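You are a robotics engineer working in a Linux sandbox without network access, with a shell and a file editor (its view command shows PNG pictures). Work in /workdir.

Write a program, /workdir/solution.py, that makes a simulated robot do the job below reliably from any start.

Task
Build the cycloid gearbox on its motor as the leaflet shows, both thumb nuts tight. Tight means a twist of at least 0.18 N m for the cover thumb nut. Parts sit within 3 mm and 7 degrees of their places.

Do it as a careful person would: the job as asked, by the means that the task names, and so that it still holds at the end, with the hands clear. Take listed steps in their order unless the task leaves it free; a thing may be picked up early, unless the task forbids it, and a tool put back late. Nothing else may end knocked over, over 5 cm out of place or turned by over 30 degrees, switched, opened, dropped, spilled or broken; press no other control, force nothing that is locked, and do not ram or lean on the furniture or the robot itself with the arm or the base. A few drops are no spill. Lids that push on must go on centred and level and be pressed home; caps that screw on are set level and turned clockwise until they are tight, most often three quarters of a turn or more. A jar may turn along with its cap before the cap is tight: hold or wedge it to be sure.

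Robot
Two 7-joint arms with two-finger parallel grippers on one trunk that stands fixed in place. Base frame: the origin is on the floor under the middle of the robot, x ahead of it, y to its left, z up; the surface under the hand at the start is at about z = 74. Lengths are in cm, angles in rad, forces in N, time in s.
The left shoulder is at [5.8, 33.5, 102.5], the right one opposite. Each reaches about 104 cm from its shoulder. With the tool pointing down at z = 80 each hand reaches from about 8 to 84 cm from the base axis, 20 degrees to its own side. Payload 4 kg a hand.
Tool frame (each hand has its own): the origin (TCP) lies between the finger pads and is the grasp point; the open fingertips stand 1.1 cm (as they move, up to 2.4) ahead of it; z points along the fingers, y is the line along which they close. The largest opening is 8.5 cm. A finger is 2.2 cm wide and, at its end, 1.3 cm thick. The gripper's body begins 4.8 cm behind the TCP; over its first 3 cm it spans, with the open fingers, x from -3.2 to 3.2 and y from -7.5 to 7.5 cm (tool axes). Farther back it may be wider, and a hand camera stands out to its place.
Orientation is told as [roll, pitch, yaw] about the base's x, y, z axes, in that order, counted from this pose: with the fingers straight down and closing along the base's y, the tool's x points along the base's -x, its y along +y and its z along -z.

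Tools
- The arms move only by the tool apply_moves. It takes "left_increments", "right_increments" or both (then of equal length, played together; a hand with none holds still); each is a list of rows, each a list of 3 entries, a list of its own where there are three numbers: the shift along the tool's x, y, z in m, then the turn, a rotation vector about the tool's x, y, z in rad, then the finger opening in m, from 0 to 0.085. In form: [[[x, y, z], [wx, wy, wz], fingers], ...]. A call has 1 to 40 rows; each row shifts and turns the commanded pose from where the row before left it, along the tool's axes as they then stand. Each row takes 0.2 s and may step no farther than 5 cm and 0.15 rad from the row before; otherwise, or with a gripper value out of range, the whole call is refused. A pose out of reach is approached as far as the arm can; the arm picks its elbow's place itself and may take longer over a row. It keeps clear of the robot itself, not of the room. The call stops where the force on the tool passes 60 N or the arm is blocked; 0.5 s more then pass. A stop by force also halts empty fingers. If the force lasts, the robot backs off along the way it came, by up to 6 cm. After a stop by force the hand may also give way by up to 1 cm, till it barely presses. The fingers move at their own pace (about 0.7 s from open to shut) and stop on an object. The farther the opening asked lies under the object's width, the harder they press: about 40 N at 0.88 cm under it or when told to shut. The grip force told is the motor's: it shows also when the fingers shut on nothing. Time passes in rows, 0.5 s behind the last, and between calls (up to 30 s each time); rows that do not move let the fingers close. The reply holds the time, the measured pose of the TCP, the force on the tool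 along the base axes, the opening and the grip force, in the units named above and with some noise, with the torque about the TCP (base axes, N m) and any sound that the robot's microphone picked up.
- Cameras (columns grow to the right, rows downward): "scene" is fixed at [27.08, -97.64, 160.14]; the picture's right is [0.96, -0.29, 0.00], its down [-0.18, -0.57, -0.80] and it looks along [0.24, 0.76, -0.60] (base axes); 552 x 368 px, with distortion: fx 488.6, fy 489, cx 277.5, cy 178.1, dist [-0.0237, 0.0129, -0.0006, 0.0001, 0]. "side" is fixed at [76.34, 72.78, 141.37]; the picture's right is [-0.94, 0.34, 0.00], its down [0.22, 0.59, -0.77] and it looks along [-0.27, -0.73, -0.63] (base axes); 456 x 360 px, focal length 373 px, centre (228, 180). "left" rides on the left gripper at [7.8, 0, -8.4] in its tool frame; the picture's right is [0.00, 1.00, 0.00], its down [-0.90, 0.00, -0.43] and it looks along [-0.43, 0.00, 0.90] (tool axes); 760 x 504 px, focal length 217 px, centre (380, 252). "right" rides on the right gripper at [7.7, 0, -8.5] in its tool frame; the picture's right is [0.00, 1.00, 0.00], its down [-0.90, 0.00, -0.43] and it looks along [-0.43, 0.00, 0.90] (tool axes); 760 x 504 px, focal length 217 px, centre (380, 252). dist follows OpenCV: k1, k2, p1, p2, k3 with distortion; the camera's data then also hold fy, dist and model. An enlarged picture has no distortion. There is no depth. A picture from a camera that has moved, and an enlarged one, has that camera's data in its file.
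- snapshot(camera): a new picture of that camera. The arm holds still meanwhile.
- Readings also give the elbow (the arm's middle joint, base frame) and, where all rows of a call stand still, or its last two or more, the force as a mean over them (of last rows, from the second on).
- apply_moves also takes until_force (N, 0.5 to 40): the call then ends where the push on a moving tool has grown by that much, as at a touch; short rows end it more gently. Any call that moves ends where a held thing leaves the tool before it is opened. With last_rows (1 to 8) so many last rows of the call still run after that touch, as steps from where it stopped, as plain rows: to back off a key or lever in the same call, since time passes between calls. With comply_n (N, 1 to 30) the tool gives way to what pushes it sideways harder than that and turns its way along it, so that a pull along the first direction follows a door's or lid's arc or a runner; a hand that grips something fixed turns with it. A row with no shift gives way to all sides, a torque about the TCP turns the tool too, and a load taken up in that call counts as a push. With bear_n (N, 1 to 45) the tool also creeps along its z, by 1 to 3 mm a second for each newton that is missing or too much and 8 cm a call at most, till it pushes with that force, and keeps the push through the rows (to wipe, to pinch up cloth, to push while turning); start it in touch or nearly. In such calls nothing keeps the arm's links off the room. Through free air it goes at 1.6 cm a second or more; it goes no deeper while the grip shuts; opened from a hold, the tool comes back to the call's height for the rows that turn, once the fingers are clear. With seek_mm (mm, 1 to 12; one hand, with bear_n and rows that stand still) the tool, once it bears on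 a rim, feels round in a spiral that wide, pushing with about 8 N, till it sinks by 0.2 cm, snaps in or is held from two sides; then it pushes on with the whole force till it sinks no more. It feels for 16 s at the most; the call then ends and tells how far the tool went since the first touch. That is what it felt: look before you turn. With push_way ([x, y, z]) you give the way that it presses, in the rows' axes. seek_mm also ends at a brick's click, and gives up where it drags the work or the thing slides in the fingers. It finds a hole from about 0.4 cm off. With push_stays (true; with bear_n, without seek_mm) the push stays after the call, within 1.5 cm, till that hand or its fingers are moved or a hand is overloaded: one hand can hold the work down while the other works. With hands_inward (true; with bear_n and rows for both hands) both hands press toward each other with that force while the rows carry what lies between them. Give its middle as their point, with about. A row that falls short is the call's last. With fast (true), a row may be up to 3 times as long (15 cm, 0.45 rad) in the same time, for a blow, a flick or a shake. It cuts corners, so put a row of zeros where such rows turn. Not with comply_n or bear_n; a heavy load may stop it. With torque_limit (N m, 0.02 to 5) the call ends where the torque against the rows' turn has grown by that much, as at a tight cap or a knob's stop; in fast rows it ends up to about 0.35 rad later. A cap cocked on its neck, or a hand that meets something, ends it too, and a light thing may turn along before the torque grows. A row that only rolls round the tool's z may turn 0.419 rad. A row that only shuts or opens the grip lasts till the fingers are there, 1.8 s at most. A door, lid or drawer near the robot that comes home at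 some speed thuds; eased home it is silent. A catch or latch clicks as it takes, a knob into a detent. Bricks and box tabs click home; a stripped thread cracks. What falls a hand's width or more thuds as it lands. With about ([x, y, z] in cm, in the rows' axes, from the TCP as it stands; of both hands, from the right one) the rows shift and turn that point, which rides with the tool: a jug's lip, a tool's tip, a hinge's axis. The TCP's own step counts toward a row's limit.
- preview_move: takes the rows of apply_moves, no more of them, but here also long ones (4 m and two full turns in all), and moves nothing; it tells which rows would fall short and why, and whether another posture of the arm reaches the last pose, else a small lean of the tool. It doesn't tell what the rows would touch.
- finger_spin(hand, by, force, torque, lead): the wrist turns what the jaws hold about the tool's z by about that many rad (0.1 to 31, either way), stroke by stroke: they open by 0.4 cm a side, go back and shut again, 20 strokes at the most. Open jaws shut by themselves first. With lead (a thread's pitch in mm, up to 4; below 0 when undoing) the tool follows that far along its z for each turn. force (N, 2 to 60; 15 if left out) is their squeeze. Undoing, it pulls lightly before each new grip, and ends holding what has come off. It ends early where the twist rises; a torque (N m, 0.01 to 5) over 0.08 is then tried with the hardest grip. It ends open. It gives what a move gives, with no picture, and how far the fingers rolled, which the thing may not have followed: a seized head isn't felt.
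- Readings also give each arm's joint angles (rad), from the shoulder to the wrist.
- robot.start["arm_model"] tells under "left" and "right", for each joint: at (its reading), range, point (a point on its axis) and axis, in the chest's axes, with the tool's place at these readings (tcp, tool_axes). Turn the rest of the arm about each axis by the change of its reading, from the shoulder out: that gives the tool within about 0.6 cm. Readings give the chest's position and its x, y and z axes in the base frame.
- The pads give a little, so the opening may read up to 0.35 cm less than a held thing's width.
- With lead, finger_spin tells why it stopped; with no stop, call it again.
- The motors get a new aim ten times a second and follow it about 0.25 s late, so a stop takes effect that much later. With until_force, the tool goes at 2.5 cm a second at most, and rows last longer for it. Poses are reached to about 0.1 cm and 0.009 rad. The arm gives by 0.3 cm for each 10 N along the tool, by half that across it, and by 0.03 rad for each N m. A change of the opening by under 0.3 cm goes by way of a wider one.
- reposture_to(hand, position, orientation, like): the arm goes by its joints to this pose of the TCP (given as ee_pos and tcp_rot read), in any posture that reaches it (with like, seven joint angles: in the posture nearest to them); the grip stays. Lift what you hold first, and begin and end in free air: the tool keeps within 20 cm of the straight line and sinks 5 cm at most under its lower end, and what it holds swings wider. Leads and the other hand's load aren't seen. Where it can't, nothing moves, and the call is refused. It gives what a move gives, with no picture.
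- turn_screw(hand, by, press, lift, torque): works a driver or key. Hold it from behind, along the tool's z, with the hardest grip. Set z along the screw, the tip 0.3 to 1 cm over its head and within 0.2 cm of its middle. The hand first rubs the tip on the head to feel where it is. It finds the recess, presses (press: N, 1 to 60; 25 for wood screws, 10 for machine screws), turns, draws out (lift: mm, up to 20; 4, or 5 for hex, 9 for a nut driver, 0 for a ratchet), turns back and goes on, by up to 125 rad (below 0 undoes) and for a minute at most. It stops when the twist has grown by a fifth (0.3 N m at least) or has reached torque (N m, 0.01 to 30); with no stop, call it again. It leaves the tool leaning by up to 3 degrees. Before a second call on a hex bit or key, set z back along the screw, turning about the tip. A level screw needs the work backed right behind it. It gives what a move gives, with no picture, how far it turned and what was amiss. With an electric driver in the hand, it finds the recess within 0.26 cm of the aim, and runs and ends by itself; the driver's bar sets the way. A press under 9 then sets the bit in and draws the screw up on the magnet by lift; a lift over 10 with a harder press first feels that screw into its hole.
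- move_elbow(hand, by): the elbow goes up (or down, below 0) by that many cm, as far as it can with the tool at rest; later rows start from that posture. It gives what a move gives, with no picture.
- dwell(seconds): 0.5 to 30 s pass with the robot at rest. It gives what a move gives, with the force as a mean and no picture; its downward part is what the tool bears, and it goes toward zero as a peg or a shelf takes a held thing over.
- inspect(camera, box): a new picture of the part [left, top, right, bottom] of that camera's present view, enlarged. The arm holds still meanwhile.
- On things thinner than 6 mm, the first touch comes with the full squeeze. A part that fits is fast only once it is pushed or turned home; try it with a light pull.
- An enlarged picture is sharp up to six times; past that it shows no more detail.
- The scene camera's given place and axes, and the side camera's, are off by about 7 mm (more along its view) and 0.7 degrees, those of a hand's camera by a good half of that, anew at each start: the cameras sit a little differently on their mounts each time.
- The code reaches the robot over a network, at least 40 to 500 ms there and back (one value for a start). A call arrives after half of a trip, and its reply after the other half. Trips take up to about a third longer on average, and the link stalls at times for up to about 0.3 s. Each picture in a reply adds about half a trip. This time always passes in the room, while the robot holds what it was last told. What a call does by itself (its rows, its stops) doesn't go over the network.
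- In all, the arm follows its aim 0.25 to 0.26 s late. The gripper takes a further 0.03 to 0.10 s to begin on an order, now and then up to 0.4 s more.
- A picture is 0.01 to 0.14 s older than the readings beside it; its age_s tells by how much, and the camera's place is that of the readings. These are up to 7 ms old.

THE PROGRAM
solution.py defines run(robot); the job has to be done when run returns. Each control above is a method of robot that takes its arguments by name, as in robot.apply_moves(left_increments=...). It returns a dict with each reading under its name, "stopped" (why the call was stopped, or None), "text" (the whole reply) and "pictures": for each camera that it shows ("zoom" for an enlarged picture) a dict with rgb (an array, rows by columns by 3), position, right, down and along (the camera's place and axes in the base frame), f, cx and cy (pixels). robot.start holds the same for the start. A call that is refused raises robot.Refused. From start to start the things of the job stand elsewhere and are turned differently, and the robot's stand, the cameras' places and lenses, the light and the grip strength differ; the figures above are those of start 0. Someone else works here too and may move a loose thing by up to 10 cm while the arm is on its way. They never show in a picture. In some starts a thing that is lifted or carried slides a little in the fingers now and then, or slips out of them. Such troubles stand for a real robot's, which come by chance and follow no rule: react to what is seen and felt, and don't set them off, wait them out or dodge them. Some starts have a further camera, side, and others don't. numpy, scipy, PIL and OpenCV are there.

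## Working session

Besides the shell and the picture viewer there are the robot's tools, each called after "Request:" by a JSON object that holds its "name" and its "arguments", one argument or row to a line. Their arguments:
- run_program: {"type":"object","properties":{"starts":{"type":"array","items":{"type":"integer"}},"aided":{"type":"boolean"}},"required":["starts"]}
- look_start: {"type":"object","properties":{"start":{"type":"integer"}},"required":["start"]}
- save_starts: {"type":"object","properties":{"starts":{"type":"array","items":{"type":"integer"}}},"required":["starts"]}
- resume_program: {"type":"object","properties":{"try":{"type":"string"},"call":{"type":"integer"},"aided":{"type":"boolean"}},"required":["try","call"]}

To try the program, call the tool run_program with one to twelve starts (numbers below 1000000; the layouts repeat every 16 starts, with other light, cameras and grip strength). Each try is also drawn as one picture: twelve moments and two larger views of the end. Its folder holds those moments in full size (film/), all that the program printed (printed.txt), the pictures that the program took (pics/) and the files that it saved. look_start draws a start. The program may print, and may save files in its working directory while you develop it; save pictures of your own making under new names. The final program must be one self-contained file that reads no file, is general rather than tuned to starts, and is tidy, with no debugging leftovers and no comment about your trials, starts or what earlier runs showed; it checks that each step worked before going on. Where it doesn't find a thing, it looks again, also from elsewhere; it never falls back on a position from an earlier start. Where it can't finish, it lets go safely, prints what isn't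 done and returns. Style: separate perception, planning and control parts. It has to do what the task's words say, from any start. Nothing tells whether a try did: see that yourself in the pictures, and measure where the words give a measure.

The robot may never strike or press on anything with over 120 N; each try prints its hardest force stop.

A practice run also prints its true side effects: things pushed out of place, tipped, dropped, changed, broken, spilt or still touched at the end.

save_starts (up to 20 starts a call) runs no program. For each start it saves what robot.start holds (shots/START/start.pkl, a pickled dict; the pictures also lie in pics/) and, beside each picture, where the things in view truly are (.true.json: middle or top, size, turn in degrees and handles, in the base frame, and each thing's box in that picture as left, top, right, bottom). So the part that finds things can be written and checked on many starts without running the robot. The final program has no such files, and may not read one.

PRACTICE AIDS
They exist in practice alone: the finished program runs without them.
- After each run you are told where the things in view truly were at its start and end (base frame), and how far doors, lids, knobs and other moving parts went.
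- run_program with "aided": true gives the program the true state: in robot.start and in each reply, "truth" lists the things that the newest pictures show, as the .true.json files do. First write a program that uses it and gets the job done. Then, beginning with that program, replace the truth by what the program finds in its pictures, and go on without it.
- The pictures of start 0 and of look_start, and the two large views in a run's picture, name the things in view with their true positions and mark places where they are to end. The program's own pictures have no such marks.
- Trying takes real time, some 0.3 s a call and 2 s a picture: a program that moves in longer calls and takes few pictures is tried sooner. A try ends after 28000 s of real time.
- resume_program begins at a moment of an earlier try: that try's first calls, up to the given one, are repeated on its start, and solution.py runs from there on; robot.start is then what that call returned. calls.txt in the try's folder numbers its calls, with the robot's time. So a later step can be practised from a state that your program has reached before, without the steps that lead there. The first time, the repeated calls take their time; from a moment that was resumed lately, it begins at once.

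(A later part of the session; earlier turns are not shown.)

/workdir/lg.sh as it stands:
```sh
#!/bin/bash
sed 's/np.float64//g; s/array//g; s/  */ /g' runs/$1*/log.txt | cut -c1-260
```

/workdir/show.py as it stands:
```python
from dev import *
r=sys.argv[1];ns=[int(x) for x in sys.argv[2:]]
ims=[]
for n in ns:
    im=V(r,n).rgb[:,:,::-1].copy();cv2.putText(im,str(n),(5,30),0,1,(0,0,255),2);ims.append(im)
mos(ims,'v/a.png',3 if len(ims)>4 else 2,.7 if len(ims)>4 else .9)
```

Request:
{"name": "run_program", "arguments": {
  "starts": [1,2,3,4]
}}

```text
start 1: the program ran to its end; ended at 440 s after 261 calls; force stops 0; side effects: gb roller1 is still touched; picture: runs/020_start1/film.png
truly, at the start (base frame, cm): yellow cam middle [51.0, -11.7, 74.6], turned 139.0 degrees; orange lobed disc middle [71.5, 15.8, 74.5], turned 155.0 degrees; green cam middle [77.4, -2.2, 74.6], turned -152.0 degrees; blue lobed disc middle [60.5, 15.9, 74.5], turned 8.0 degrees; ring roller middle [53.1, -30.5, 76.9], turned -89.0 degrees; ring roller middle [53.2, -34.7, 76.9], turned -89.0 degrees; ring roller middle [53.3, -38.9, 76.9], turned -89.0 degrees; ring roller middle [53.4, -43.1, 76.9], turned -89.0 degrees; ring roller middle [58.1, -30.4, 76.9], turned -89.0 degrees; ring roller middle [58.2, -34.6, 76.9], turned -89.0 degrees; ring roller middle [58.3, -38.8, 76.9], turned -89.0 degrees; ring roller middle [58.4, -43.0, 76.9], turned -89.0 degrees; output flange middle [73.2, 32.6, 76.9], turned 92.0 degrees; ball bearing middle [59.9, 4.3, 74.5], turned -154.0 degrees; gearbox cover middle [73.3, -35.3, 74.9], turned -128.0 degrees; cover thumb nut middle [83.4, 0.2, 74.7], turned -132.0 degrees
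truly, at the end (base frame, cm): yellow cam middle [63.3, -11.2, 80.8], turned -97.0 degrees; orange lobed disc middle [63.3, -11.3, 80.9], turned 108.0 degrees; green cam middle [63.4, -10.8, 82.1], turned -83.0 degrees; blue lobed disc middle [63.4, -10.8, 82.1], turned 24.0 degrees; ring roller middle [65.7, -8.7, 81.5], turned -66.0 degrees; ring roller middle [63.1, -7.4, 86.3], turned -36.0 degrees; ring roller middle [53.3, -38.9, 76.9], turned -89.0 degrees; ring roller middle [53.3, -43.1, 76.9], turned -89.0 degrees; ring roller middle [66.7, -11.0, 81.5], turned -126.0 degrees; ring roller middle [65.7, -13.3, 81.5], turned 158.0 degrees; ring roller middle [58.3, -38.8, 76.9], turned -89.0 degrees; ring roller middle [58.3, -42.9, 76.9], turned -89.0 degrees; output flange middle [73.2, 32.6, 76.9], turned 92.0 degrees; ball bearing middle [59.9, 4.3, 74.5], turned -154.0 degrees; gearbox cover middle [73.3, -35.3, 74.9], turned -128.0 degrees; cover thumb nut middle [83.4, 0.2, 74.7], turned -132.0 degrees
gave up the roller does not stay still in the fingers

start 2: the program ran to its end; ended at 613 s after 310 calls; force stops 0; side effects: none; picture: runs/020_start2/film.png
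truly, at the start (base frame, cm): yellow cam middle [80.4, 38.9, 74.6], turned 68.0 degrees; orange lobed disc middle [70.3, 34.2, 74.5], turned 24.0 degrees; green cam middle [50.8, 25.4, 74.6], turned -2.0 degrees; blue lobed disc middle [54.8, 15.2, 74.5], turned -73.0 degrees; ring roller middle [63.3, -17.8, 76.9], turned -87.0 degrees; ring roller middle [63.5, -22.0, 76.9], turned -87.0 degrees; ring roller middle [63.7, -26.2, 76.9], turned -87.0 degrees; ring roller middle [63.9, -30.4, 76.9], turned -87.0 degrees; ring roller middle [68.3, -17.6, 76.9], turned -87.0 degrees; ring roller middle [68.5, -21.8, 76.9], turned -87.0 degrees; ring roller middle [68.7, -26.0, 76.9], turned -87.0 degrees; ring roller middle [68.9, -30.2, 76.9], turned -87.0 degrees; output flange middle [54.5, 45.1, 76.9], turned -119.0 degrees; ball bearing middle [66.1, 20.2, 74.5], turned 101.0 degrees; gearbox cover middle [74.8, 0.6, 74.9], turned -85.0 degrees; cover thumb nut middle [52.1, 5.3, 74.7], turned 165.0 degrees
truly, at the end (base frame, cm): yellow cam middle [63.4, -1.2, 80.8], turned -90.0 degrees; orange lobed disc middle [63.4, -1.1, 80.9], turned -41.0 degrees; green cam middle [63.4, -0.8, 82.1], turned -89.0 degrees; blue lobed disc middle [63.4, -0.9, 82.1], turned -89.0 degrees; ring roller middle [66.7, -1.0, 81.5], turned -70.0 degrees; ring roller middle [63.4, 2.3, 81.5], turned -123.0 degrees; ring roller middle [61.1, 1.4, 81.5], turned -94.0 degrees; ring roller middle [60.1, -1.0, 81.5], turned -58.0 degrees; ring roller middle [65.7, 1.3, 81.5], turned -102.0 degrees; ring roller middle [65.7, -3.3, 81.5], turned -115.0 degrees; ring roller middle [63.4, -4.3, 81.5], turned -98.0 degrees; ring roller middle [68.9, -30.2, 76.9], turned -87.0 degrees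; output flange middle [54.5, 45.1, 76.9], turned -119.0 degrees; ball bearing middle [66.1, 20.2, 74.5], turned 101.0 degrees; gearbox cover middle [74.8, 0.6, 74.9], turned -85.0 degrees; cover thumb nut middle [52.1, 5.3, 74.7], turned 165.0 degrees
gave up the roller does not stay still in the fingers

start 3: the program ran to its end; ended at 320 s after 170 calls; force stops 0; side effects: gb roller4 is still touched; picture: runs/020_start3/film.png
truly, at the start (base frame, cm): yellow cam middle [54.3, 41.8, 74.6], turned -121.0 degrees; orange lobed disc middle [90.8, 28.5, 74.5], turned 2.0 degrees; green cam middle [56.8, -7.1, 74.6], turned -89.0 degrees; blue lobed disc middle [51.6, 13.7, 74.5], turned 44.0 degrees; ring roller middle [56.0, -15.5, 76.9], turned -87.0 degrees; ring roller middle [56.2, -19.7, 76.9], turned -87.0 degrees; ring roller middle [56.4, -23.9, 76.9], turned -87.0 degrees; ring roller middle [56.6, -28.1, 76.9], turned -87.0 degrees; ring roller middle [61.0, -15.3, 76.9], turned -87.0 degrees; ring roller middle [61.2, -19.5, 76.9], turned -87.0 degrees; ring roller middle [61.4, -23.7, 76.9], turned -87.0 degrees; ring roller middle [61.6, -27.9, 76.9], turned -87.0 degrees; output flange middle [70.3, 16.5, 76.9], turned -5.0 degrees; ball bearing middle [75.8, -0.2, 74.5], turned 51.0 degrees; gearbox cover middle [77.6, -15.5, 74.9], turned 77.0 degrees; cover thumb nut middle [72.3, 28.3, 74.7], turned -19.0 degrees
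truly, at the end (base frame, cm): yellow cam middle [63.4, 3.8, 80.8], turned -91.0 degrees; orange lobed disc middle [63.4, 3.8, 80.9], turned -38.0 degrees; green cam middle [63.4, 4.2, 82.1], turned -85.0 degrees; blue lobed disc middle [63.4, 4.2, 82.1], turned 64.0 degrees; ring roller middle [56.0, -15.5, 76.9], turned -87.0 degrees; ring roller middle [56.2, -19.7, 76.9], turned -87.0 degrees; ring roller middle [56.4, -23.9, 76.9], turned -87.0 degrees; ring roller middle [56.6, -28.1, 76.9], turned -87.0 degrees; ring roller middle [65.6, 6.4, 86.3], turned -170.0 degrees; ring roller middle [61.2, -19.5, 76.9], turned -87.0 degrees; ring roller middle [61.4, -23.7, 76.9], turned -87.0 degrees; ring roller middle [61.6, -27.9, 76.9], turned -87.0 degrees; output flange middle [70.3, 16.5, 76.9], turned -5.0 degrees; ball bearing middle [75.8, -0.2, 74.5], turned 51.0 degrees; gearbox cover middle [77.6, -15.5, 74.9], turned 77.0 degrees; cover thumb nut middle [72.3, 28.3, 74.7], turned -19.0 degrees
gave up the roller does not stay still in the fingers

start 4: the program ran to its end; ended at 510 s after 247 calls; force stops 0; side effects: gb roller1 is still touched; picture: runs/020_start4/film.png
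truly, at the start (base frame, cm): yellow cam middle [73.2, -4.5, 74.6], turned 26.0 degrees; orange lobed disc middle [51.5, -14.8, 74.5], turned -118.0 degrees; green cam middle [69.9, -22.8, 74.6], turned -50.0 degrees; blue lobed disc middle [61.1, 18.8, 74.5], turned 134.0 degrees; ring roller middle [51.5, -23.6, 76.9], turned -89.0 degrees; ring roller middle [51.5, -27.8, 76.9], turned -89.0 degrees; ring roller middle [51.6, -32.0, 76.9], turned -89.0 degrees; ring roller middle [51.7, -36.2, 76.9], turned -89.0 degrees; ring roller middle [56.5, -23.6, 76.9], turned -89.0 degrees; ring roller middle [56.5, -27.8, 76.9], turned -89.0 degrees; ring roller middle [56.6, -32.0, 76.9], turned -89.0 degrees; ring roller middle [56.7, -36.2, 76.9], turned -89.0 degrees; output flange middle [63.7, 3.5, 76.9], turned -47.0 degrees; ball bearing middle [54.8, -0.5, 74.5], turned 8.0 degrees; gearbox cover middle [79.2, -35.3, 74.9], turned 18.0 degrees; cover thumb nut middle [74.0, 27.0, 74.7], turned -35.0 degrees
truly, at the end (base frame, cm): yellow cam middle [63.3, -11.2, 80.8], turned -106.0 degrees; orange lobed disc middle [63.3, -11.2, 80.9], turned -91.0 degrees; green cam middle [63.4, -10.8, 82.1], turned -87.0 degrees; blue lobed disc middle [63.3, -10.7, 82.1], turned 119.0 degrees; ring roller middle [65.7, -8.7, 81.5], turned -74.0 degrees; ring roller middle [63.3, -7.7, 86.3], turned -29.0 degrees; ring roller middle [51.6, -32.0, 76.9], turned -89.0 degrees; ring roller middle [51.6, -36.3, 76.9], turned -89.0 degrees; ring roller middle [66.7, -11.0, 81.5], turned -111.0 degrees; ring roller middle [65.7, -13.3, 81.5], turned -111.0 degrees; ring roller middle [56.6, -31.9, 76.9], turned -89.0 degrees; ring roller middle [56.6, -36.1, 76.9],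 turned -89.0 degrees; output flange middle [63.7, 3.5, 76.9], turned -47.0 degrees; ball bearing middle [54.8, -0.5, 74.5], turned 8.0 degrees; gearbox cover middle [79.2, -35.3, 74.9], turned 18.0 degrees; cover thumb nut middle [74.0, 27.0, 74.7], turned -35.0 degrees
gave up the roller does not stay still in the fingers
```

```bash
cd /workdir; grep -h "TROUBLE\|STOP\|SOUND\|GAVE\|DONE" runs/020*/log.txt | cut -c1-250; wc -l runs/020*/log.txt
```

```text
[92] TROUBLE the orange disc is not where it was [52.4  10.52 79.92] 6.76
[260] TROUBLE the roller does not stay still in the fingers [63.04 -7.1  89.79] 1.01
[261] GAVE UP the roller does not stay still in the fingers
[305] TROUBLE the roller does not stay still in the fingers [60.87 -3.27 89.87] 0.0
[310] GAVE UP the roller does not stay still in the fingers
[169] TROUBLE the roller does not stay still in the fingers [65.69  6.5  89.83] 0.99
[170] GAVE UP the roller does not stay still in the fingers
[246] TROUBLE the roller does not stay still in the fingers [63.25 -7.71 89.89] 0.99
[247] GAVE UP the roller does not stay still in the fingers
  107 runs/020_start1/log.txt
  149 runs/020_start2/log.txt
   82 runs/020_start3/log.txt
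  120 runs/020_start4/log.txt
  458 total
```

```bash
cd /workdir; ./lg.sh 020_start1 | grep -v "plan\|grip\|== step" | cut -c1-110 | sed 's/True.*//' ; for s in 2 3 4; do echo; ./lg.sh 020_start$s | grep -v "plan\|== step" | cut -c1-110 | tail -9; done
```

```text
[19] missing [] [ 62.776 -11.544 80.2 ]
[35] calib left 8 [-0.168 -0.137 0.482 -0.004 -0.002 0.001] [ 63.379 -10.976 80.034] -1.5696017161728426 0.708
[56] calib right 8 [-0.259 -0.474 -0.561 -0.001 0.007 -0.008] [ 63.31 -11.065 80.11 ] -1.5674569896600499 0.58
[58] examine 23 yellow cam 0.72 [ 50.917 -11.815 73.91 ] 138.1
[67] hold 24 0.73 [ 0.244 -0.127 -0. 0. 0. -0.013] 2.16
[69] tap [0. 0.] [ 0.014 -0.01 1.209] 
[70] tap [ 0.064 -0.02 ] [ 0.024 -0.01 0.009] 
[73] fitted 25 yellow cam 0.73 [ 0.228 0.092 -0. ] 1.3
[76] examine 26 orange disc 0.76 [71.337 15.92 73.834] -25.3
[78] examine 27 orange disc 0.79 [71.345 15.922 73.834] -25.4
[85] down 
[92] examine 28 orange disc 0.09 [52.31 11.765 73.91 ] 19.1
[92] TROUBLE the orange disc is not where it was [52.4 10.52 79.92] 6.76
[101] examine 31 orange disc 0.81 [50.496 2.412 73.91 ] 7.0
[109] hold 32 0.69 [-0.034 -0.065 0. -0. -0. -0.01 ] 5.68
[111] tap [ 0.092 -0.028] [0.171 0.018 0.97 ] 
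[112] tap [ 0.092 -0.028] [ 0.161 -0.032 0.97 ] 
[113] tap [ 0.082 -0.028] [0.111 0.028 0.04 ] 
[116] fitted 33 orange disc 0.77 [0.178 0.079 0.15 ] 0.1
[118] examine 34 green cam 0.74 [77.246 -2.327 73.91 ] -151.3
[125] down 
[129] examine 35 green cam 0.73 [ 70.599 -25.547 73.91 ] -165.1
[140] hold 36 0.69 [ 0.116 -0.093 0. 0. 0. -0.003] 2.17
[142] tap [0. 0.] [-0.03 -0.142 1.75 ] 
[143] tap [0. 0.] [0.01 0.018 0.05 ] 
[146] fitted 37 green cam 0.76 [-0.15 0.04 1.2 ] -0.0
[149] examine 38 blue disc 0.83 [60.338 15.97 73.834] -17.2
[158] down 
[165] examine 39 blue disc 0.84 [54.055 12.047 73.91 ] -15.2
[172] hold 40 0.78 [-0.026 0.059 0. -0. 0. 0.012] 5.72
[174] tap [ 0.041 -0.05 ] [0.157 0.038 1.02 ] 
[175] tap [ 0.041 -0.05 ] [0.064 0.104 1. ] 
[176] tap [ 0.041 -0.05 ] [ 0.034 -0.066 0.07 ] 
[179] fitted 41 blue disc 0.79 [-0.083 -0.006 1.35 ] -0.3
[181] examine 42 roller 0.78 [ 58.01 -30.433 74.51 ] 0.0
[190] hold 43 0.68 [ 0.082 0.069 -0.016 0. 0.082 0. ] 1.01
[192] hold 44 0.76 [ 0.072 0.009 -0.017 -0. -0.068 -0. ] 1.01
[194] hold 45 0.72 [-0.054 -0.012 0.001 -0. -0.009 0. ] 1.01
[196] tap [0. 0.] [-0.1 0.025 2.021] 
[197] tap [-0.15 0.015] [-0.192 0.007 1.031] 
[198] tap [-0.242 -0.003] [-0.27 0.025 1.031] 
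[199] tap [-0.142 0.017] [-0.212 0.087 1.031] 
[200] tap [-0.142 0.017] [ 0.031 -0.007 0.812] 
[201] tap [-0.082 0.017] [-0.192 0.107 1.021] 
[202] tap [-0.082 0.007] [-0.142 0.097 1.021] 
[203] tap [-0.072 -0.003] [ 0.078 -0.023 0.031] 
[206] fitted 46 roller 0.80 [ 0.024 3.316 -1. ] 52.5
[208] examine 47 roller 0.74 [ 53.022 -30.545 74.51 ] -0.0
[220] hold 48 0.70 [ 0.089 -0.071 0. 0. 0.014 -0. ] 1.01
[222] hold 49 0.75 [-0.006 -0.008 0. 0. -0.003 0. ] 1.01
[224] tap [ 0. -0.] [ 0.006 -0.005 0.01 ] 
[227] fitted 50 roller 0.72 [-2.299 2.315 -1. ] 112.5
[229] examine 51 roller 0.74 [ 58.072 -34.616 74.51 ] 0.0
[239] hold 52 0.62 [ 0.103 0.026 -0.019 0. 0.09 -0. ] 1.02
[241] hold 53 0.72 [ 0.182 0.082 -0.02 -0. 0.041 -0. ] 1.02
[243] tap [0. 0.] [ 0.032 -0.032 0.095] 
[246] fitted 54 roller 0.68 [ 2.289 2.323 -1. ] -22.5
[248] examine 55 roller 0.72 [ 53.093 -34.712 74.51 ] -0.0
[254] hold 56 0.52 [-0.829 0.047 -0.003 -0. -0.034 -0. ] 1.01
[256] hold 57 0.63 [0.91 0.023 0.024 0. 0.057 0. ] 1.01
[258] hold 58 0.52 [-0.025 -0.005 -0.026 -0. 0.108 0. ] 1.01
[260] hold 59 0.73 [ 0.086 -0.183 -0.049 -0. -0.127 -0. ] 1.01
[260] TROUBLE the roller does not stay still in the fingers [63.04 -7.1 89.79] 1.01
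[261] GAVE UP the roller does not stay still in the fingers

[290] examine 61 roller 0.87 [ 66.478 -30.269 74.541] -0.0
[292] examine 62 roller 0.84 [ 66.024 -30.133 74.541] 0.0
[296] grip 0.0 25.6 [ 1.1 -0.1 0.6] [-0.034 -0.027 -0.04 ]
[299] hold 63 0.34 [-0.266 -0.103 -0.003 -0. -0.039 0. ] 0.0
[301] hold 64 0.38 [ 0.334 0.021 0.006 -0. 0.054 -0. ] 0.0
[303] hold 65 0.30 [ 0.465 -0.137 -0.02 -0. 0.073 -0. ] 0.0
[305] hold 66 0.76 [-0.876 -0.132 0.041 -0. -0.128 0. ] 0.0
[305] TROUBLE the roller does not stay still in the fingers [60.87 -3.27 89.87] 0.0
[310] GAVE UP the roller does not stay still in the fingers

[150] fitted 35 blue disc 0.78 [-0.157 -0.041 1.35 ] -0.6
[153] examine 36 roller 0.79 [ 60.982 -15.304 74.422] -0.0
[160] grip 0.99 36.8 [-0.6 1.1 -0.3] [-0.025 -0.002 -0.02 ]
[163] hold 37 0.69 [ 0.086 0.032 0.008 0. -0.006 0. ] 0.99
[165] hold 38 0.64 [-0.041 -0.083 -0.004 0. 0.008 -0. ] 0.99
[167] hold 39 0.61 [ 0.019 0.028 0.002 0. 0.001 -0. ] 0.99
[169] hold 40 0.65 [-0.008 -0.004 -0.001 0. -0.006 0. ] 0.99
[169] TROUBLE the roller does not stay still in the fingers [65.69 6.5 89.83] 0.99
[170] GAVE UP the roller does not stay still in the fingers

[227] fitted 46 roller 0.72 [ 2.283 2.225 -1. ] 67.5
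[229] examine 47 roller 0.72 [ 51.352 -27.935 74.528] -0.0
[237] grip 0.99 20.9 [ 0.3 1.1 -0.5] [-0.012 0.065 0.022]
[240] hold 48 0.61 [-0.042 0.128 -0. 0. 0.019 0. ] 0.99
[242] hold 49 0.71 [ 0.158 -0.221 -0.004 -0. -0.002 -0. ] 0.99
[244] hold 50 0.60 [-0.15 0.161 0.003 -0. -0.005 -0. ] 0.99
[246] hold 51 0.76 [ 0.158 -0.155 -0.003 -0. -0.005 -0. ] 0.99
[246] TROUBLE the roller does not stay still in the fingers [63.25 -7.71 89.89] 0.99
[247] GAVE UP the roller does not stay still in the fingers
```

```bash
cd /workdir; for s in 4 3 2; do ./lg.sh 020_start$s | grep -v "plan\|== step\|exam\|grip\|calib\|down" | cut -c1-130 | head -$((s==4?42:20)); echo; done; python3 show.py 020_start4 26 30 34 37 38 46
```

```text
[15] missing [] [ 63.26 -11.114 80.2 ]
[77] hold 25 0.76 [-0.123 0.137 0. -0. -0. 0.003] 2.22
[79] tap [0. 0.] [-0.084 0.052 2.85 ] True [-1. -0.8 1.1] [ 0.002 0.001 -0.002]
[80] tap [0. 0.] [0.098 0.027 2.96 ] True [-0.2 -0.3 0.2] [ 0.004 0.001 -0.002]
[81] tap [-0.02 0. ] [-0.082 -0.003 2.85 ] True [-0.2 -0.2 -0.2] [ 0.004 0.001 -0.002]
[82] tap [-0.01 0. ] [0.058 0.067 2.93 ] True [-0.2 -0.3 0.5] [ 0.004 0.001 -0.002]
[83] tap [-0.01 0. ] [-0.044 -0.008 2.85 ] True [0.2 0.4 0.4] [ 0.002 0.001 -0.002]
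[84] tap [0. 0.01] [-0.054 0.012 2.83 ] True [-0.1 0.3 -0.2] [ 0.002 0.001 -0.002]
[85] tap [ 0. -0.03] [-0.049 0.024 2.82 ] True [-3. -0.2 1.2] [ 0.002 0.003 -0.002]
[86] tap [ 0. -0.03] [ 0.088 -0.103 2.93 ] True [-1.2 -0.3 0. ] [ 0.004 0.001 -0.002]
[87] tap [ 0. -0.03] [-0.044 0.002 2.84 ] True [ 1.3 -0.2 -0.9] [ 0.002 0.001 -0.002]
[88] tap [ 0. -0.03] [-0.022 -0.013 2.82 ] True [-0.1 -0.1 1.1] [ 0.004 0.001 -0.002]
[89] tap [-0.03 -0.06] [-0.002 -0.003 2.79 ] True [-0.4 0.6 0.9] [ 0.004 0.001 -0.002]
[90] tap [-0.04 -0.06] [ 0.008 -0.023 2.81 ] True [-0.8 0.2 0. ] [ 0.004 0.001 -0.002]
[91] tap [-0.05 -0.06] [ 0.038 -0.133 2.92 ] True [-0.4 0.7 1.9] [ 0.004 0.001 -0.002]
[92] tap [-0.06 -0.06] [-0.072 -0.023 2.78 ] True [0. 0.4 0.7] [ 0.004 0.001 -0.002]
[93] tap [-0.03 0.07] [-0.108 0.05 1.95 ] True [-0.2 -0.3 -1. ] [ 0.001 -0. -0.002]
[94] tap [-0.158 0.07 ] [-0.118 0.05 1.96 ] True [ 0.7 -1.9 -0.2] [ 0.001 -0. -0.002]
[95] tap [-0.048 0.03 ] [-0.086 0.025 2.02 ] True [0.4 1.1 0.4] [ 0.003 -0.001 -0.002]
[96] tap [-0.168 0.08 ] [-0.091 0.053 1.9 ] True [ 2.4 -0.6 -1.6] [ 0.002 -0.003 -0.002]
[97] tap [-0.168 0.09 ] [-0.09 0.05 2.19] True [ 1.1 0.4 -0.6] [ 0.001 -0.004 -0.003]
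[98] tap [-0.188 0.08 ] [-0.13 0.04 1.64] True [ 0.1 -0.1 -0.1] [ 0.001 -0.004 -0.003]
[99] tap [-0.18 0.06] [-0.12 0.03 1.35] True [ 1.9 0.1 -1.1] [ 0.001 -0.004 -0.003]
[100] tap [-0.2 0.07] [-0.11 0.05 1.47] True [ 1.1 0.8 -0.1] [ 0.001 -0.004 -0.003]
[101] tap [-0.22 0.07] [-0.12 0.04 1.79] True [ 0.5 -1.5 0.3] [ 0.001 -0.004 -0.003]
[102] tap [-0.23 0.07] [-0.149 0.008 -0.031] True [-0.9 -0.3 0. ] [ 0. -0.008 -0.004]
[105] fitted 26 yellow cam 0.67 [ 0.219 -0.091 -0. ] -1.5
[113] hold 28 0.73 [ 0.032 -0.084 0. 0. 0. -0. ] 5.71
[115] tap [-0.091 -0.019] [-0.058 -0.01 0.97 ] True [ 0.1 -0.3 0.1] [ 0. -0.006 -0.002]
[116] tap [-0.111 -0.039] [-0.158 -0.06 1.05 ] True [-0.1 -0.1 -0.5] [ 0. -0.006 -0.002]
[117] tap [-0.111 -0.019] [-0.038 -0.06 0.97 ] True [ 0. -0.1 0.4] [ 0. -0.006 -0.002]
[118] tap [-0.111 -0.009] [-0.058 -0.02 0.97 ] True [-0.2 -0.2 -0.2] [ 0. -0.006 -0.002]
[119] tap [-0.121 -0.009] [ 0.002 -0.01 0.95 ] True [-0.6 -0.4 -0.8] [ 0. -0.006 -0.002]
[120] tap [-0.071 0.041] [-0.108 0.04 0.97 ] True [-1.1 -1.4 0.7] [ 0. -0.006 -0.002]
[121] tap [-0.041 0.041] [-0.018 0.04 0.99 ] True [-0.1 -0.1 0.5] [ 0. -0.006 -0.002]
[122] tap [-0.071 0.041] [-0.078 0.05 0.94 ] True [-0.8 0.8 0.1] [ 0. -0.006 -0.002]
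[123] tap [-0.111 -0.029] [-0.108 0.03 0.94 ] True [ 0.7 -0.5 0.5] [ 0. -0.006 -0.002]
[124] tap [-0.101 -0.039] [-0.088 -0. 0.93 ] True [-1.2 0.3 0.5] [ 0. -0.006 -0.002]
[125] tap [-0.101 -0.049] [-0.068 -0.02 0.97 ] True [-1.1 0.3 0.8] [ 0. -0.006 -0.002]
[126] tap [-0.111 -0.049] [-0.118 -0.13 0.97 ] True [ 0.2 -0.2 0.7] [ 0. -0.006 -0.002]
[127] tap [-0.111 -0.049] [-0.138 -0.1 0.97 ] True [-0.9 0.1 1. ] [ 0. -0.006 -0.002]
[128] tap [-0.111 -0.049] [-0.128 0.01 0.98 ] True [0. 0.6 0.6] [ 0. -0.006 -0.002]

[15] missing [] [63.064 3.789 80.2 ]
[59] hold 24 0.77 [-0.065 -0.035 -0. -0. -0. 0.004] 2.2
[61] tap [0. 0.] [-0.035 0.001 2.9 ] True [-0.5 1.4 0.5] [-0.004 -0.003 -0.002]
[62] tap [0.03 0. ] [ 0.045 -0.035 2.95 ] True [-0.1 0.4 -0.4] [-0.006 -0.003 -0.002]
[63] tap [0.02 0.02] [0.085 0.075 2.95 ] True [ 0.4 -1. 1.7] [-0.006 -0.003 -0.002]
[64] tap [0.02 0.02] [-0.045 0.011 2.88 ] True [-0.5 0. -1.1] [-0.004 -0.003 -0.002]
[65] tap [0.03 0.02] [0.035 0.025 2.95 ] True [0.9 0.4 0.4] [-0.006 -0.003 -0.002]
[66] tap [-0.02 -0.05] [ 0.015 -0.069 2.94 ] True [-0.4 0.2 0.5] [-0.004 -0.003 -0.002]
[67] tap [-0.07 -0.04] [-0.055 -0.069 2.95 ] True [-1.2 0.1 0.7] [-0.004 -0.003 -0.002]
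[68] tap [-0.01 0.06] [-0.055 0.041 2.86 ] True [-0.3 0.6 0.6] [-0.004 -0.003 -0.002]
[69] tap [0.09 0. ] [0.085 0.031 2.96 ] True [-0.8 0.4 1. ] [-0.004 -0.003 -0.002]
[70] tap [ 0. -0.01] [ 0.015 -0.099 2.95 ] True [ 0.2 -0.3 0.8] [-0.004 -0.003 -0.002]
[71] tap [ 0. -0.02] [ 0.015 -0.009 2.95 ] True [-0.2 0.3 1.1] [-0.004 -0.003 -0.002]
[72] tap [-0.02 -0.03] [ 0.005 -0.009 2.95 ] True [-1. 0.2 0.6] [-0.004 -0.003 -0.002]
[73] tap [-0.04 -0.03] [-0.065 -0.049 2.94 ] True [-0.1 0.3 0.1] [-0.004 -0.003 -0.002]
[74] tap [-0.01 0.05] [-0.035 0.045 2.86 ] True [-0.7 0.2 1.2] [-0.006 -0.003 -0.002]
[75] tap [-0.01 0.08] [0.025 0.011 2.93 ] True [-0.8 0.2 1.1] [-0.004 -0.003 -0.002]
[76] tap [-0.01 0.08] [-0.005 0.051 2.91 ] True [-1.3 0.5 -0.8] [-0.004 -0.003 -0.002]
[77] tap [-0.02 0.09] [-0.005 0.041 2.91 ] True [-0.8 -0.2 0.1] [-0.004 -0.003 -0.002]
[78] tap [-0.02 0.09] [-0.015 0.101 2.9 ] True [-0.4 -0.9 0. ] [-0.004 -0.003 -0.002]

[19] missing [] [62.905 -1.307 80.2 ]
[78] hold 25 0.75 [ 0.205 0.091 -0. -0. 0. -0.011] 2.12
[80] tap [0. 0.] [-0.1 -0.069 2.86 ] True [-0.2 -0.4 0.6] [-0. -0. 0.003]
[81] tap [0. 0.] [-0.02 0.051 2.95 ] True [ 0.2 -0.2 0.7] [-0. -0. 0.003]
[82] tap [-0.01 -0.05] [ 0.05 -0.049 2.95 ] True [0.1 0.5 1.1] [-0. -0. 0.003]
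[83] tap [-0.04 -0.05] [-0.145 -0.111 2.56 ] True [ 0.2 -1.4 -0.1] [-0.001 -0.002 0.003]
[84] tap [-0.03 -0.08] [-0.075 -0.111 2.86 ] True [-0.3 0.3 1.3] [-0.001 -0.002 0.003]
[85] tap [-0.02 0. ] [-0. 0.051 2.95 ] True [0.4 1. 0.9] [-0. -0. 0.003]
[86] tap [ 0. -0.14] [ 0.05 -0.069 2.93 ] True [-0.1 -0.4 0.7] [-0. -0. 0.003]
[87] tap [-0.13 0.02] [-0.105 -0.071 2.85 ] True [-0.5 -0.3 0.8] [-0.001 -0.002 0.003]
[88] tap [-0.03 -0.19] [-0.04 -0.159 2.88 ] True [-1. -0.5 0.5] [-0. -0. 0.003]
[89] tap [-0.13 0.04] [-0.16 0.021 2.96 ] True [ 0.4 -0.4 -0.2] [-0. -0. 0.003]
[90] tap [-0.16 -0.21] [-0.14 -0.169 -0. ] True [-0.3 0.1 0.3] [-0. -0. 0.003]
[93] fitted 26 yellow cam 0.73 [ 0.196 0.02 -0. ] -1.5
[103] hold 28 0.73 [ 0.02 -0.038 -0. -0. 0. 0.001] 5.69
[105] tap [0.02 0.004] [ 0.094 -0.008 1.001] True [0.1 0.4 0.8] [-0.004 0.005 -0. ]
[106] tap [0.01 0.004] [0.004 0.092 1.031] True [-0.3 -0.6 -0.2] [-0.004 0.005 -0. ]
[107] tap [0.01 0.004] [ 0.014 -0.018 0.911] True [ 0.9 -0.6 -0.6] [-0.004 0.005 -0. ]
[108] tap [-0.04 -0.006] [-0.036 -0.028 0.051] True [0.3 0.5 0.7] [-0.004 0.005 -0. ]
[111] fitted 29 orange disc 0.78 [ 0.215 -0.019 0.15 ] 0.0
```

```bash
cd /workdir; ./lg.sh 020_start4 | grep -v "plan\|== step\|exam\|grip\|calib\|down" | cut -c1-100 | sed -n '43,75p' | sed 's/True//' ; ./lg.sh 020_start3 | grep -v "plan\|== step\|exam\|grip\|calib\|down" | cut -c1-90 | sed -n '21,60p' | sed 's/True.*//'; python3 show.py 020_start4 25 26 29 33 37 46
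```

```text
[129] tap [-0.101 -0.059] [-0.068 -0.1 0.03 ]  [-0.1 -0.2 0.8] [ 0. -0.006 -0.002]
[132] fitted 29 orange disc 0.78 [ 0.313 -0.09 0.15 ] -0.0
[142] hold 31 0.77 [-0.036 -0.113 -0. 0. -0. -0.002] 2.19
[144] tap [0. 0.] [0.052 0.012 1.66 ]  [-0.5 -1. 0.1] [-0.002 0.001 0.004]
[145] tap [-0.01 -0.01] [ 0.032 -0.028 1.62 ]  [-0.8 0.1 0. ] [-0.002 0.001 0.004]
[146] tap [-0.02 0.01] [-0.018 -0.028 0.03 ]  [0. 0.8 1.3] [-0.002 0.001 0.004]
[149] fitted 32 green cam 0.77 [-0.06 -0.031 1.2 ] 0.1
[176] hold 35 0.78 [-0.054 -0.013 -0. 0. -0. -0. ] 5.68
[178] tap [-0.032 -0.139] [-0.048 -0.089 0.081]  [ 1.3 -1. 0.8] [0.002 0.003 0.001]
[181] fitted 36 blue disc 0.80 [-0.136 -0.047 1.35 ] 0.1
[190] hold 38 0.73 [ 0.054 0.041 -0. -0. -0.013 -0. ] 1.01
[192] tap [0. 0.] [0.059 0.03 0.021]  [-0.6 -0.2 0.6] [ 0.002 -0.003 -0.002]
[195] fitted 39 roller 0.73 [ 0.036 3.295 -1. ] 67.5
[205] hold 41 0.71 [ 0.044 -0.089 -0. -0. 0.015 -0. ] 1.0
[207] hold 42 0.81 [-0.003 -0.004 0. -0. -0.004 0. ] 1.0
[209] tap [0. 0.] [-0.037 -0.016 0.01 ]  [0.8 0.2 0.3] [-0.005 0.001 0.002]
[212] fitted 43 roller 0.73 [-2.044 1.554 -1. ] 105.0
[222] hold 45 0.66 [-0.051 0.035 -0.001 0. 0.013 0. ] 1.01
[224] tap [0. 0.] [-0.052 -0.06 0.013]  [ 0. -0.4 1.6] [-0.002 0. 0. ]
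[227] fitted 46 roller 0.72 [ 2.283 2.225 -1. ] 67.5
[240] hold 48 0.61 [-0.042 0.128 -0. 0. 0.019 0. ] 0.99
[242] hold 49 0.71 [ 0.158 -0.221 -0.004 -0. -0.002 -0. ] 0.99
[244] hold 50 0.60 [-0.15 0.161 0.003 -0. -0.005 -0. ] 0.99
[246] hold 51 0.76 [ 0.158 -0.155 -0.003 -0. -0.005 -0. ] 0.99
[246] TROUBLE the roller does not stay still in the fingers [63.25 -7.71 89.89] 0.99
[247] GAVE UP the roller does not stay still in the fingers
[79] tap [-0.09 0.04] [-0.045 0.055 2.87 ] 
[80] tap [-0.1 0.03] [-0.065 0.061 2.85 ] 
[81] tap [-0.11 0.06] [-0.115 0.045 2.86 ] 
[82] tap [-0.08 0.1 ] [-0.055 0.045 2.87 ] 
[83] tap [-0.08 0.11] [-0.065 0.105 2.87 ] 
[84] tap [-0.11 0.08] [-0.105 0.035 2.84 ] 
[85] tap [-0.11 0.1 ] [-0.095 0.085 0.02 ] 
[88] fitted 25 yellow cam 0.69 [ 0.158 -0.027 -0. ] 0.6
[107] hold 28 0.73 [-0.012 -0.071 0. -0. -0. -0.007] 5.68
[109] tap [-0.027 0.042] [0.041 0.026 0.02 ] 
[112] fitted 29 orange disc 0.78 [0.165 0.007 0.15 ] 0.2
[124] hold 31 0.77 [-0.069 -0.038 0. -0. 0. -0.007] 2.21
[126] tap [0. 0.] [-0. 0.007 0.04 ] 
[129] fitted 32 green cam 0.76 [-0.186 -0.012 1.2 ] -9.9
[138] hold 34 0.78 [ 0.045 0.012 0. 0. -0. -0.001] 5.67
[140] tap [-0.012 -0.014] [-0.026 0.015 1.13 ] 
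[141] tap [-0.012 -0.044] [-0.046 -0.025 1.13 ] 
[142] tap [ 0.028 -0.014] [0.004 0.005 1.02 ] 
[143] tap [0.068 0.036] [0.054 0.035 1. ] 
[144] tap [ 0.068 -0.034] [0.074 0.025 0.99 ] 
[145] tap [ 0.058 -0.044] [ 0.094 -0.035 1.11 ] 
[146] tap [0.038 0.096] [0.034 0.075 1. ] 
[147] tap [0.078 0.096] [0.024 0.015 0.05 ] 
[150] fitted 35 blue disc 0.78 [-0.157 -0.041 1.35 ] -0.6
[163] hold 37 0.69 [ 0.086 0.032 0.008 0. -0.006 0. ] 0.99
[165] hold 38 0.64 [-0.041 -0.083 -0.004 0. 0.008 -0. ] 0.99
[167] hold 39 0.61 [ 0.019 0.028 0.002 0. 0.001 -0. ] 0.99
[169] hold 40 0.65 [-0.008 -0.004 -0.001 0. -0.006 0. ] 0.99
[169] TROUBLE the roller does not stay still in the fingers [65.69 6.5 89.83] 0.99
[170] GAVE UP the roller does not stay still in the fingers
```

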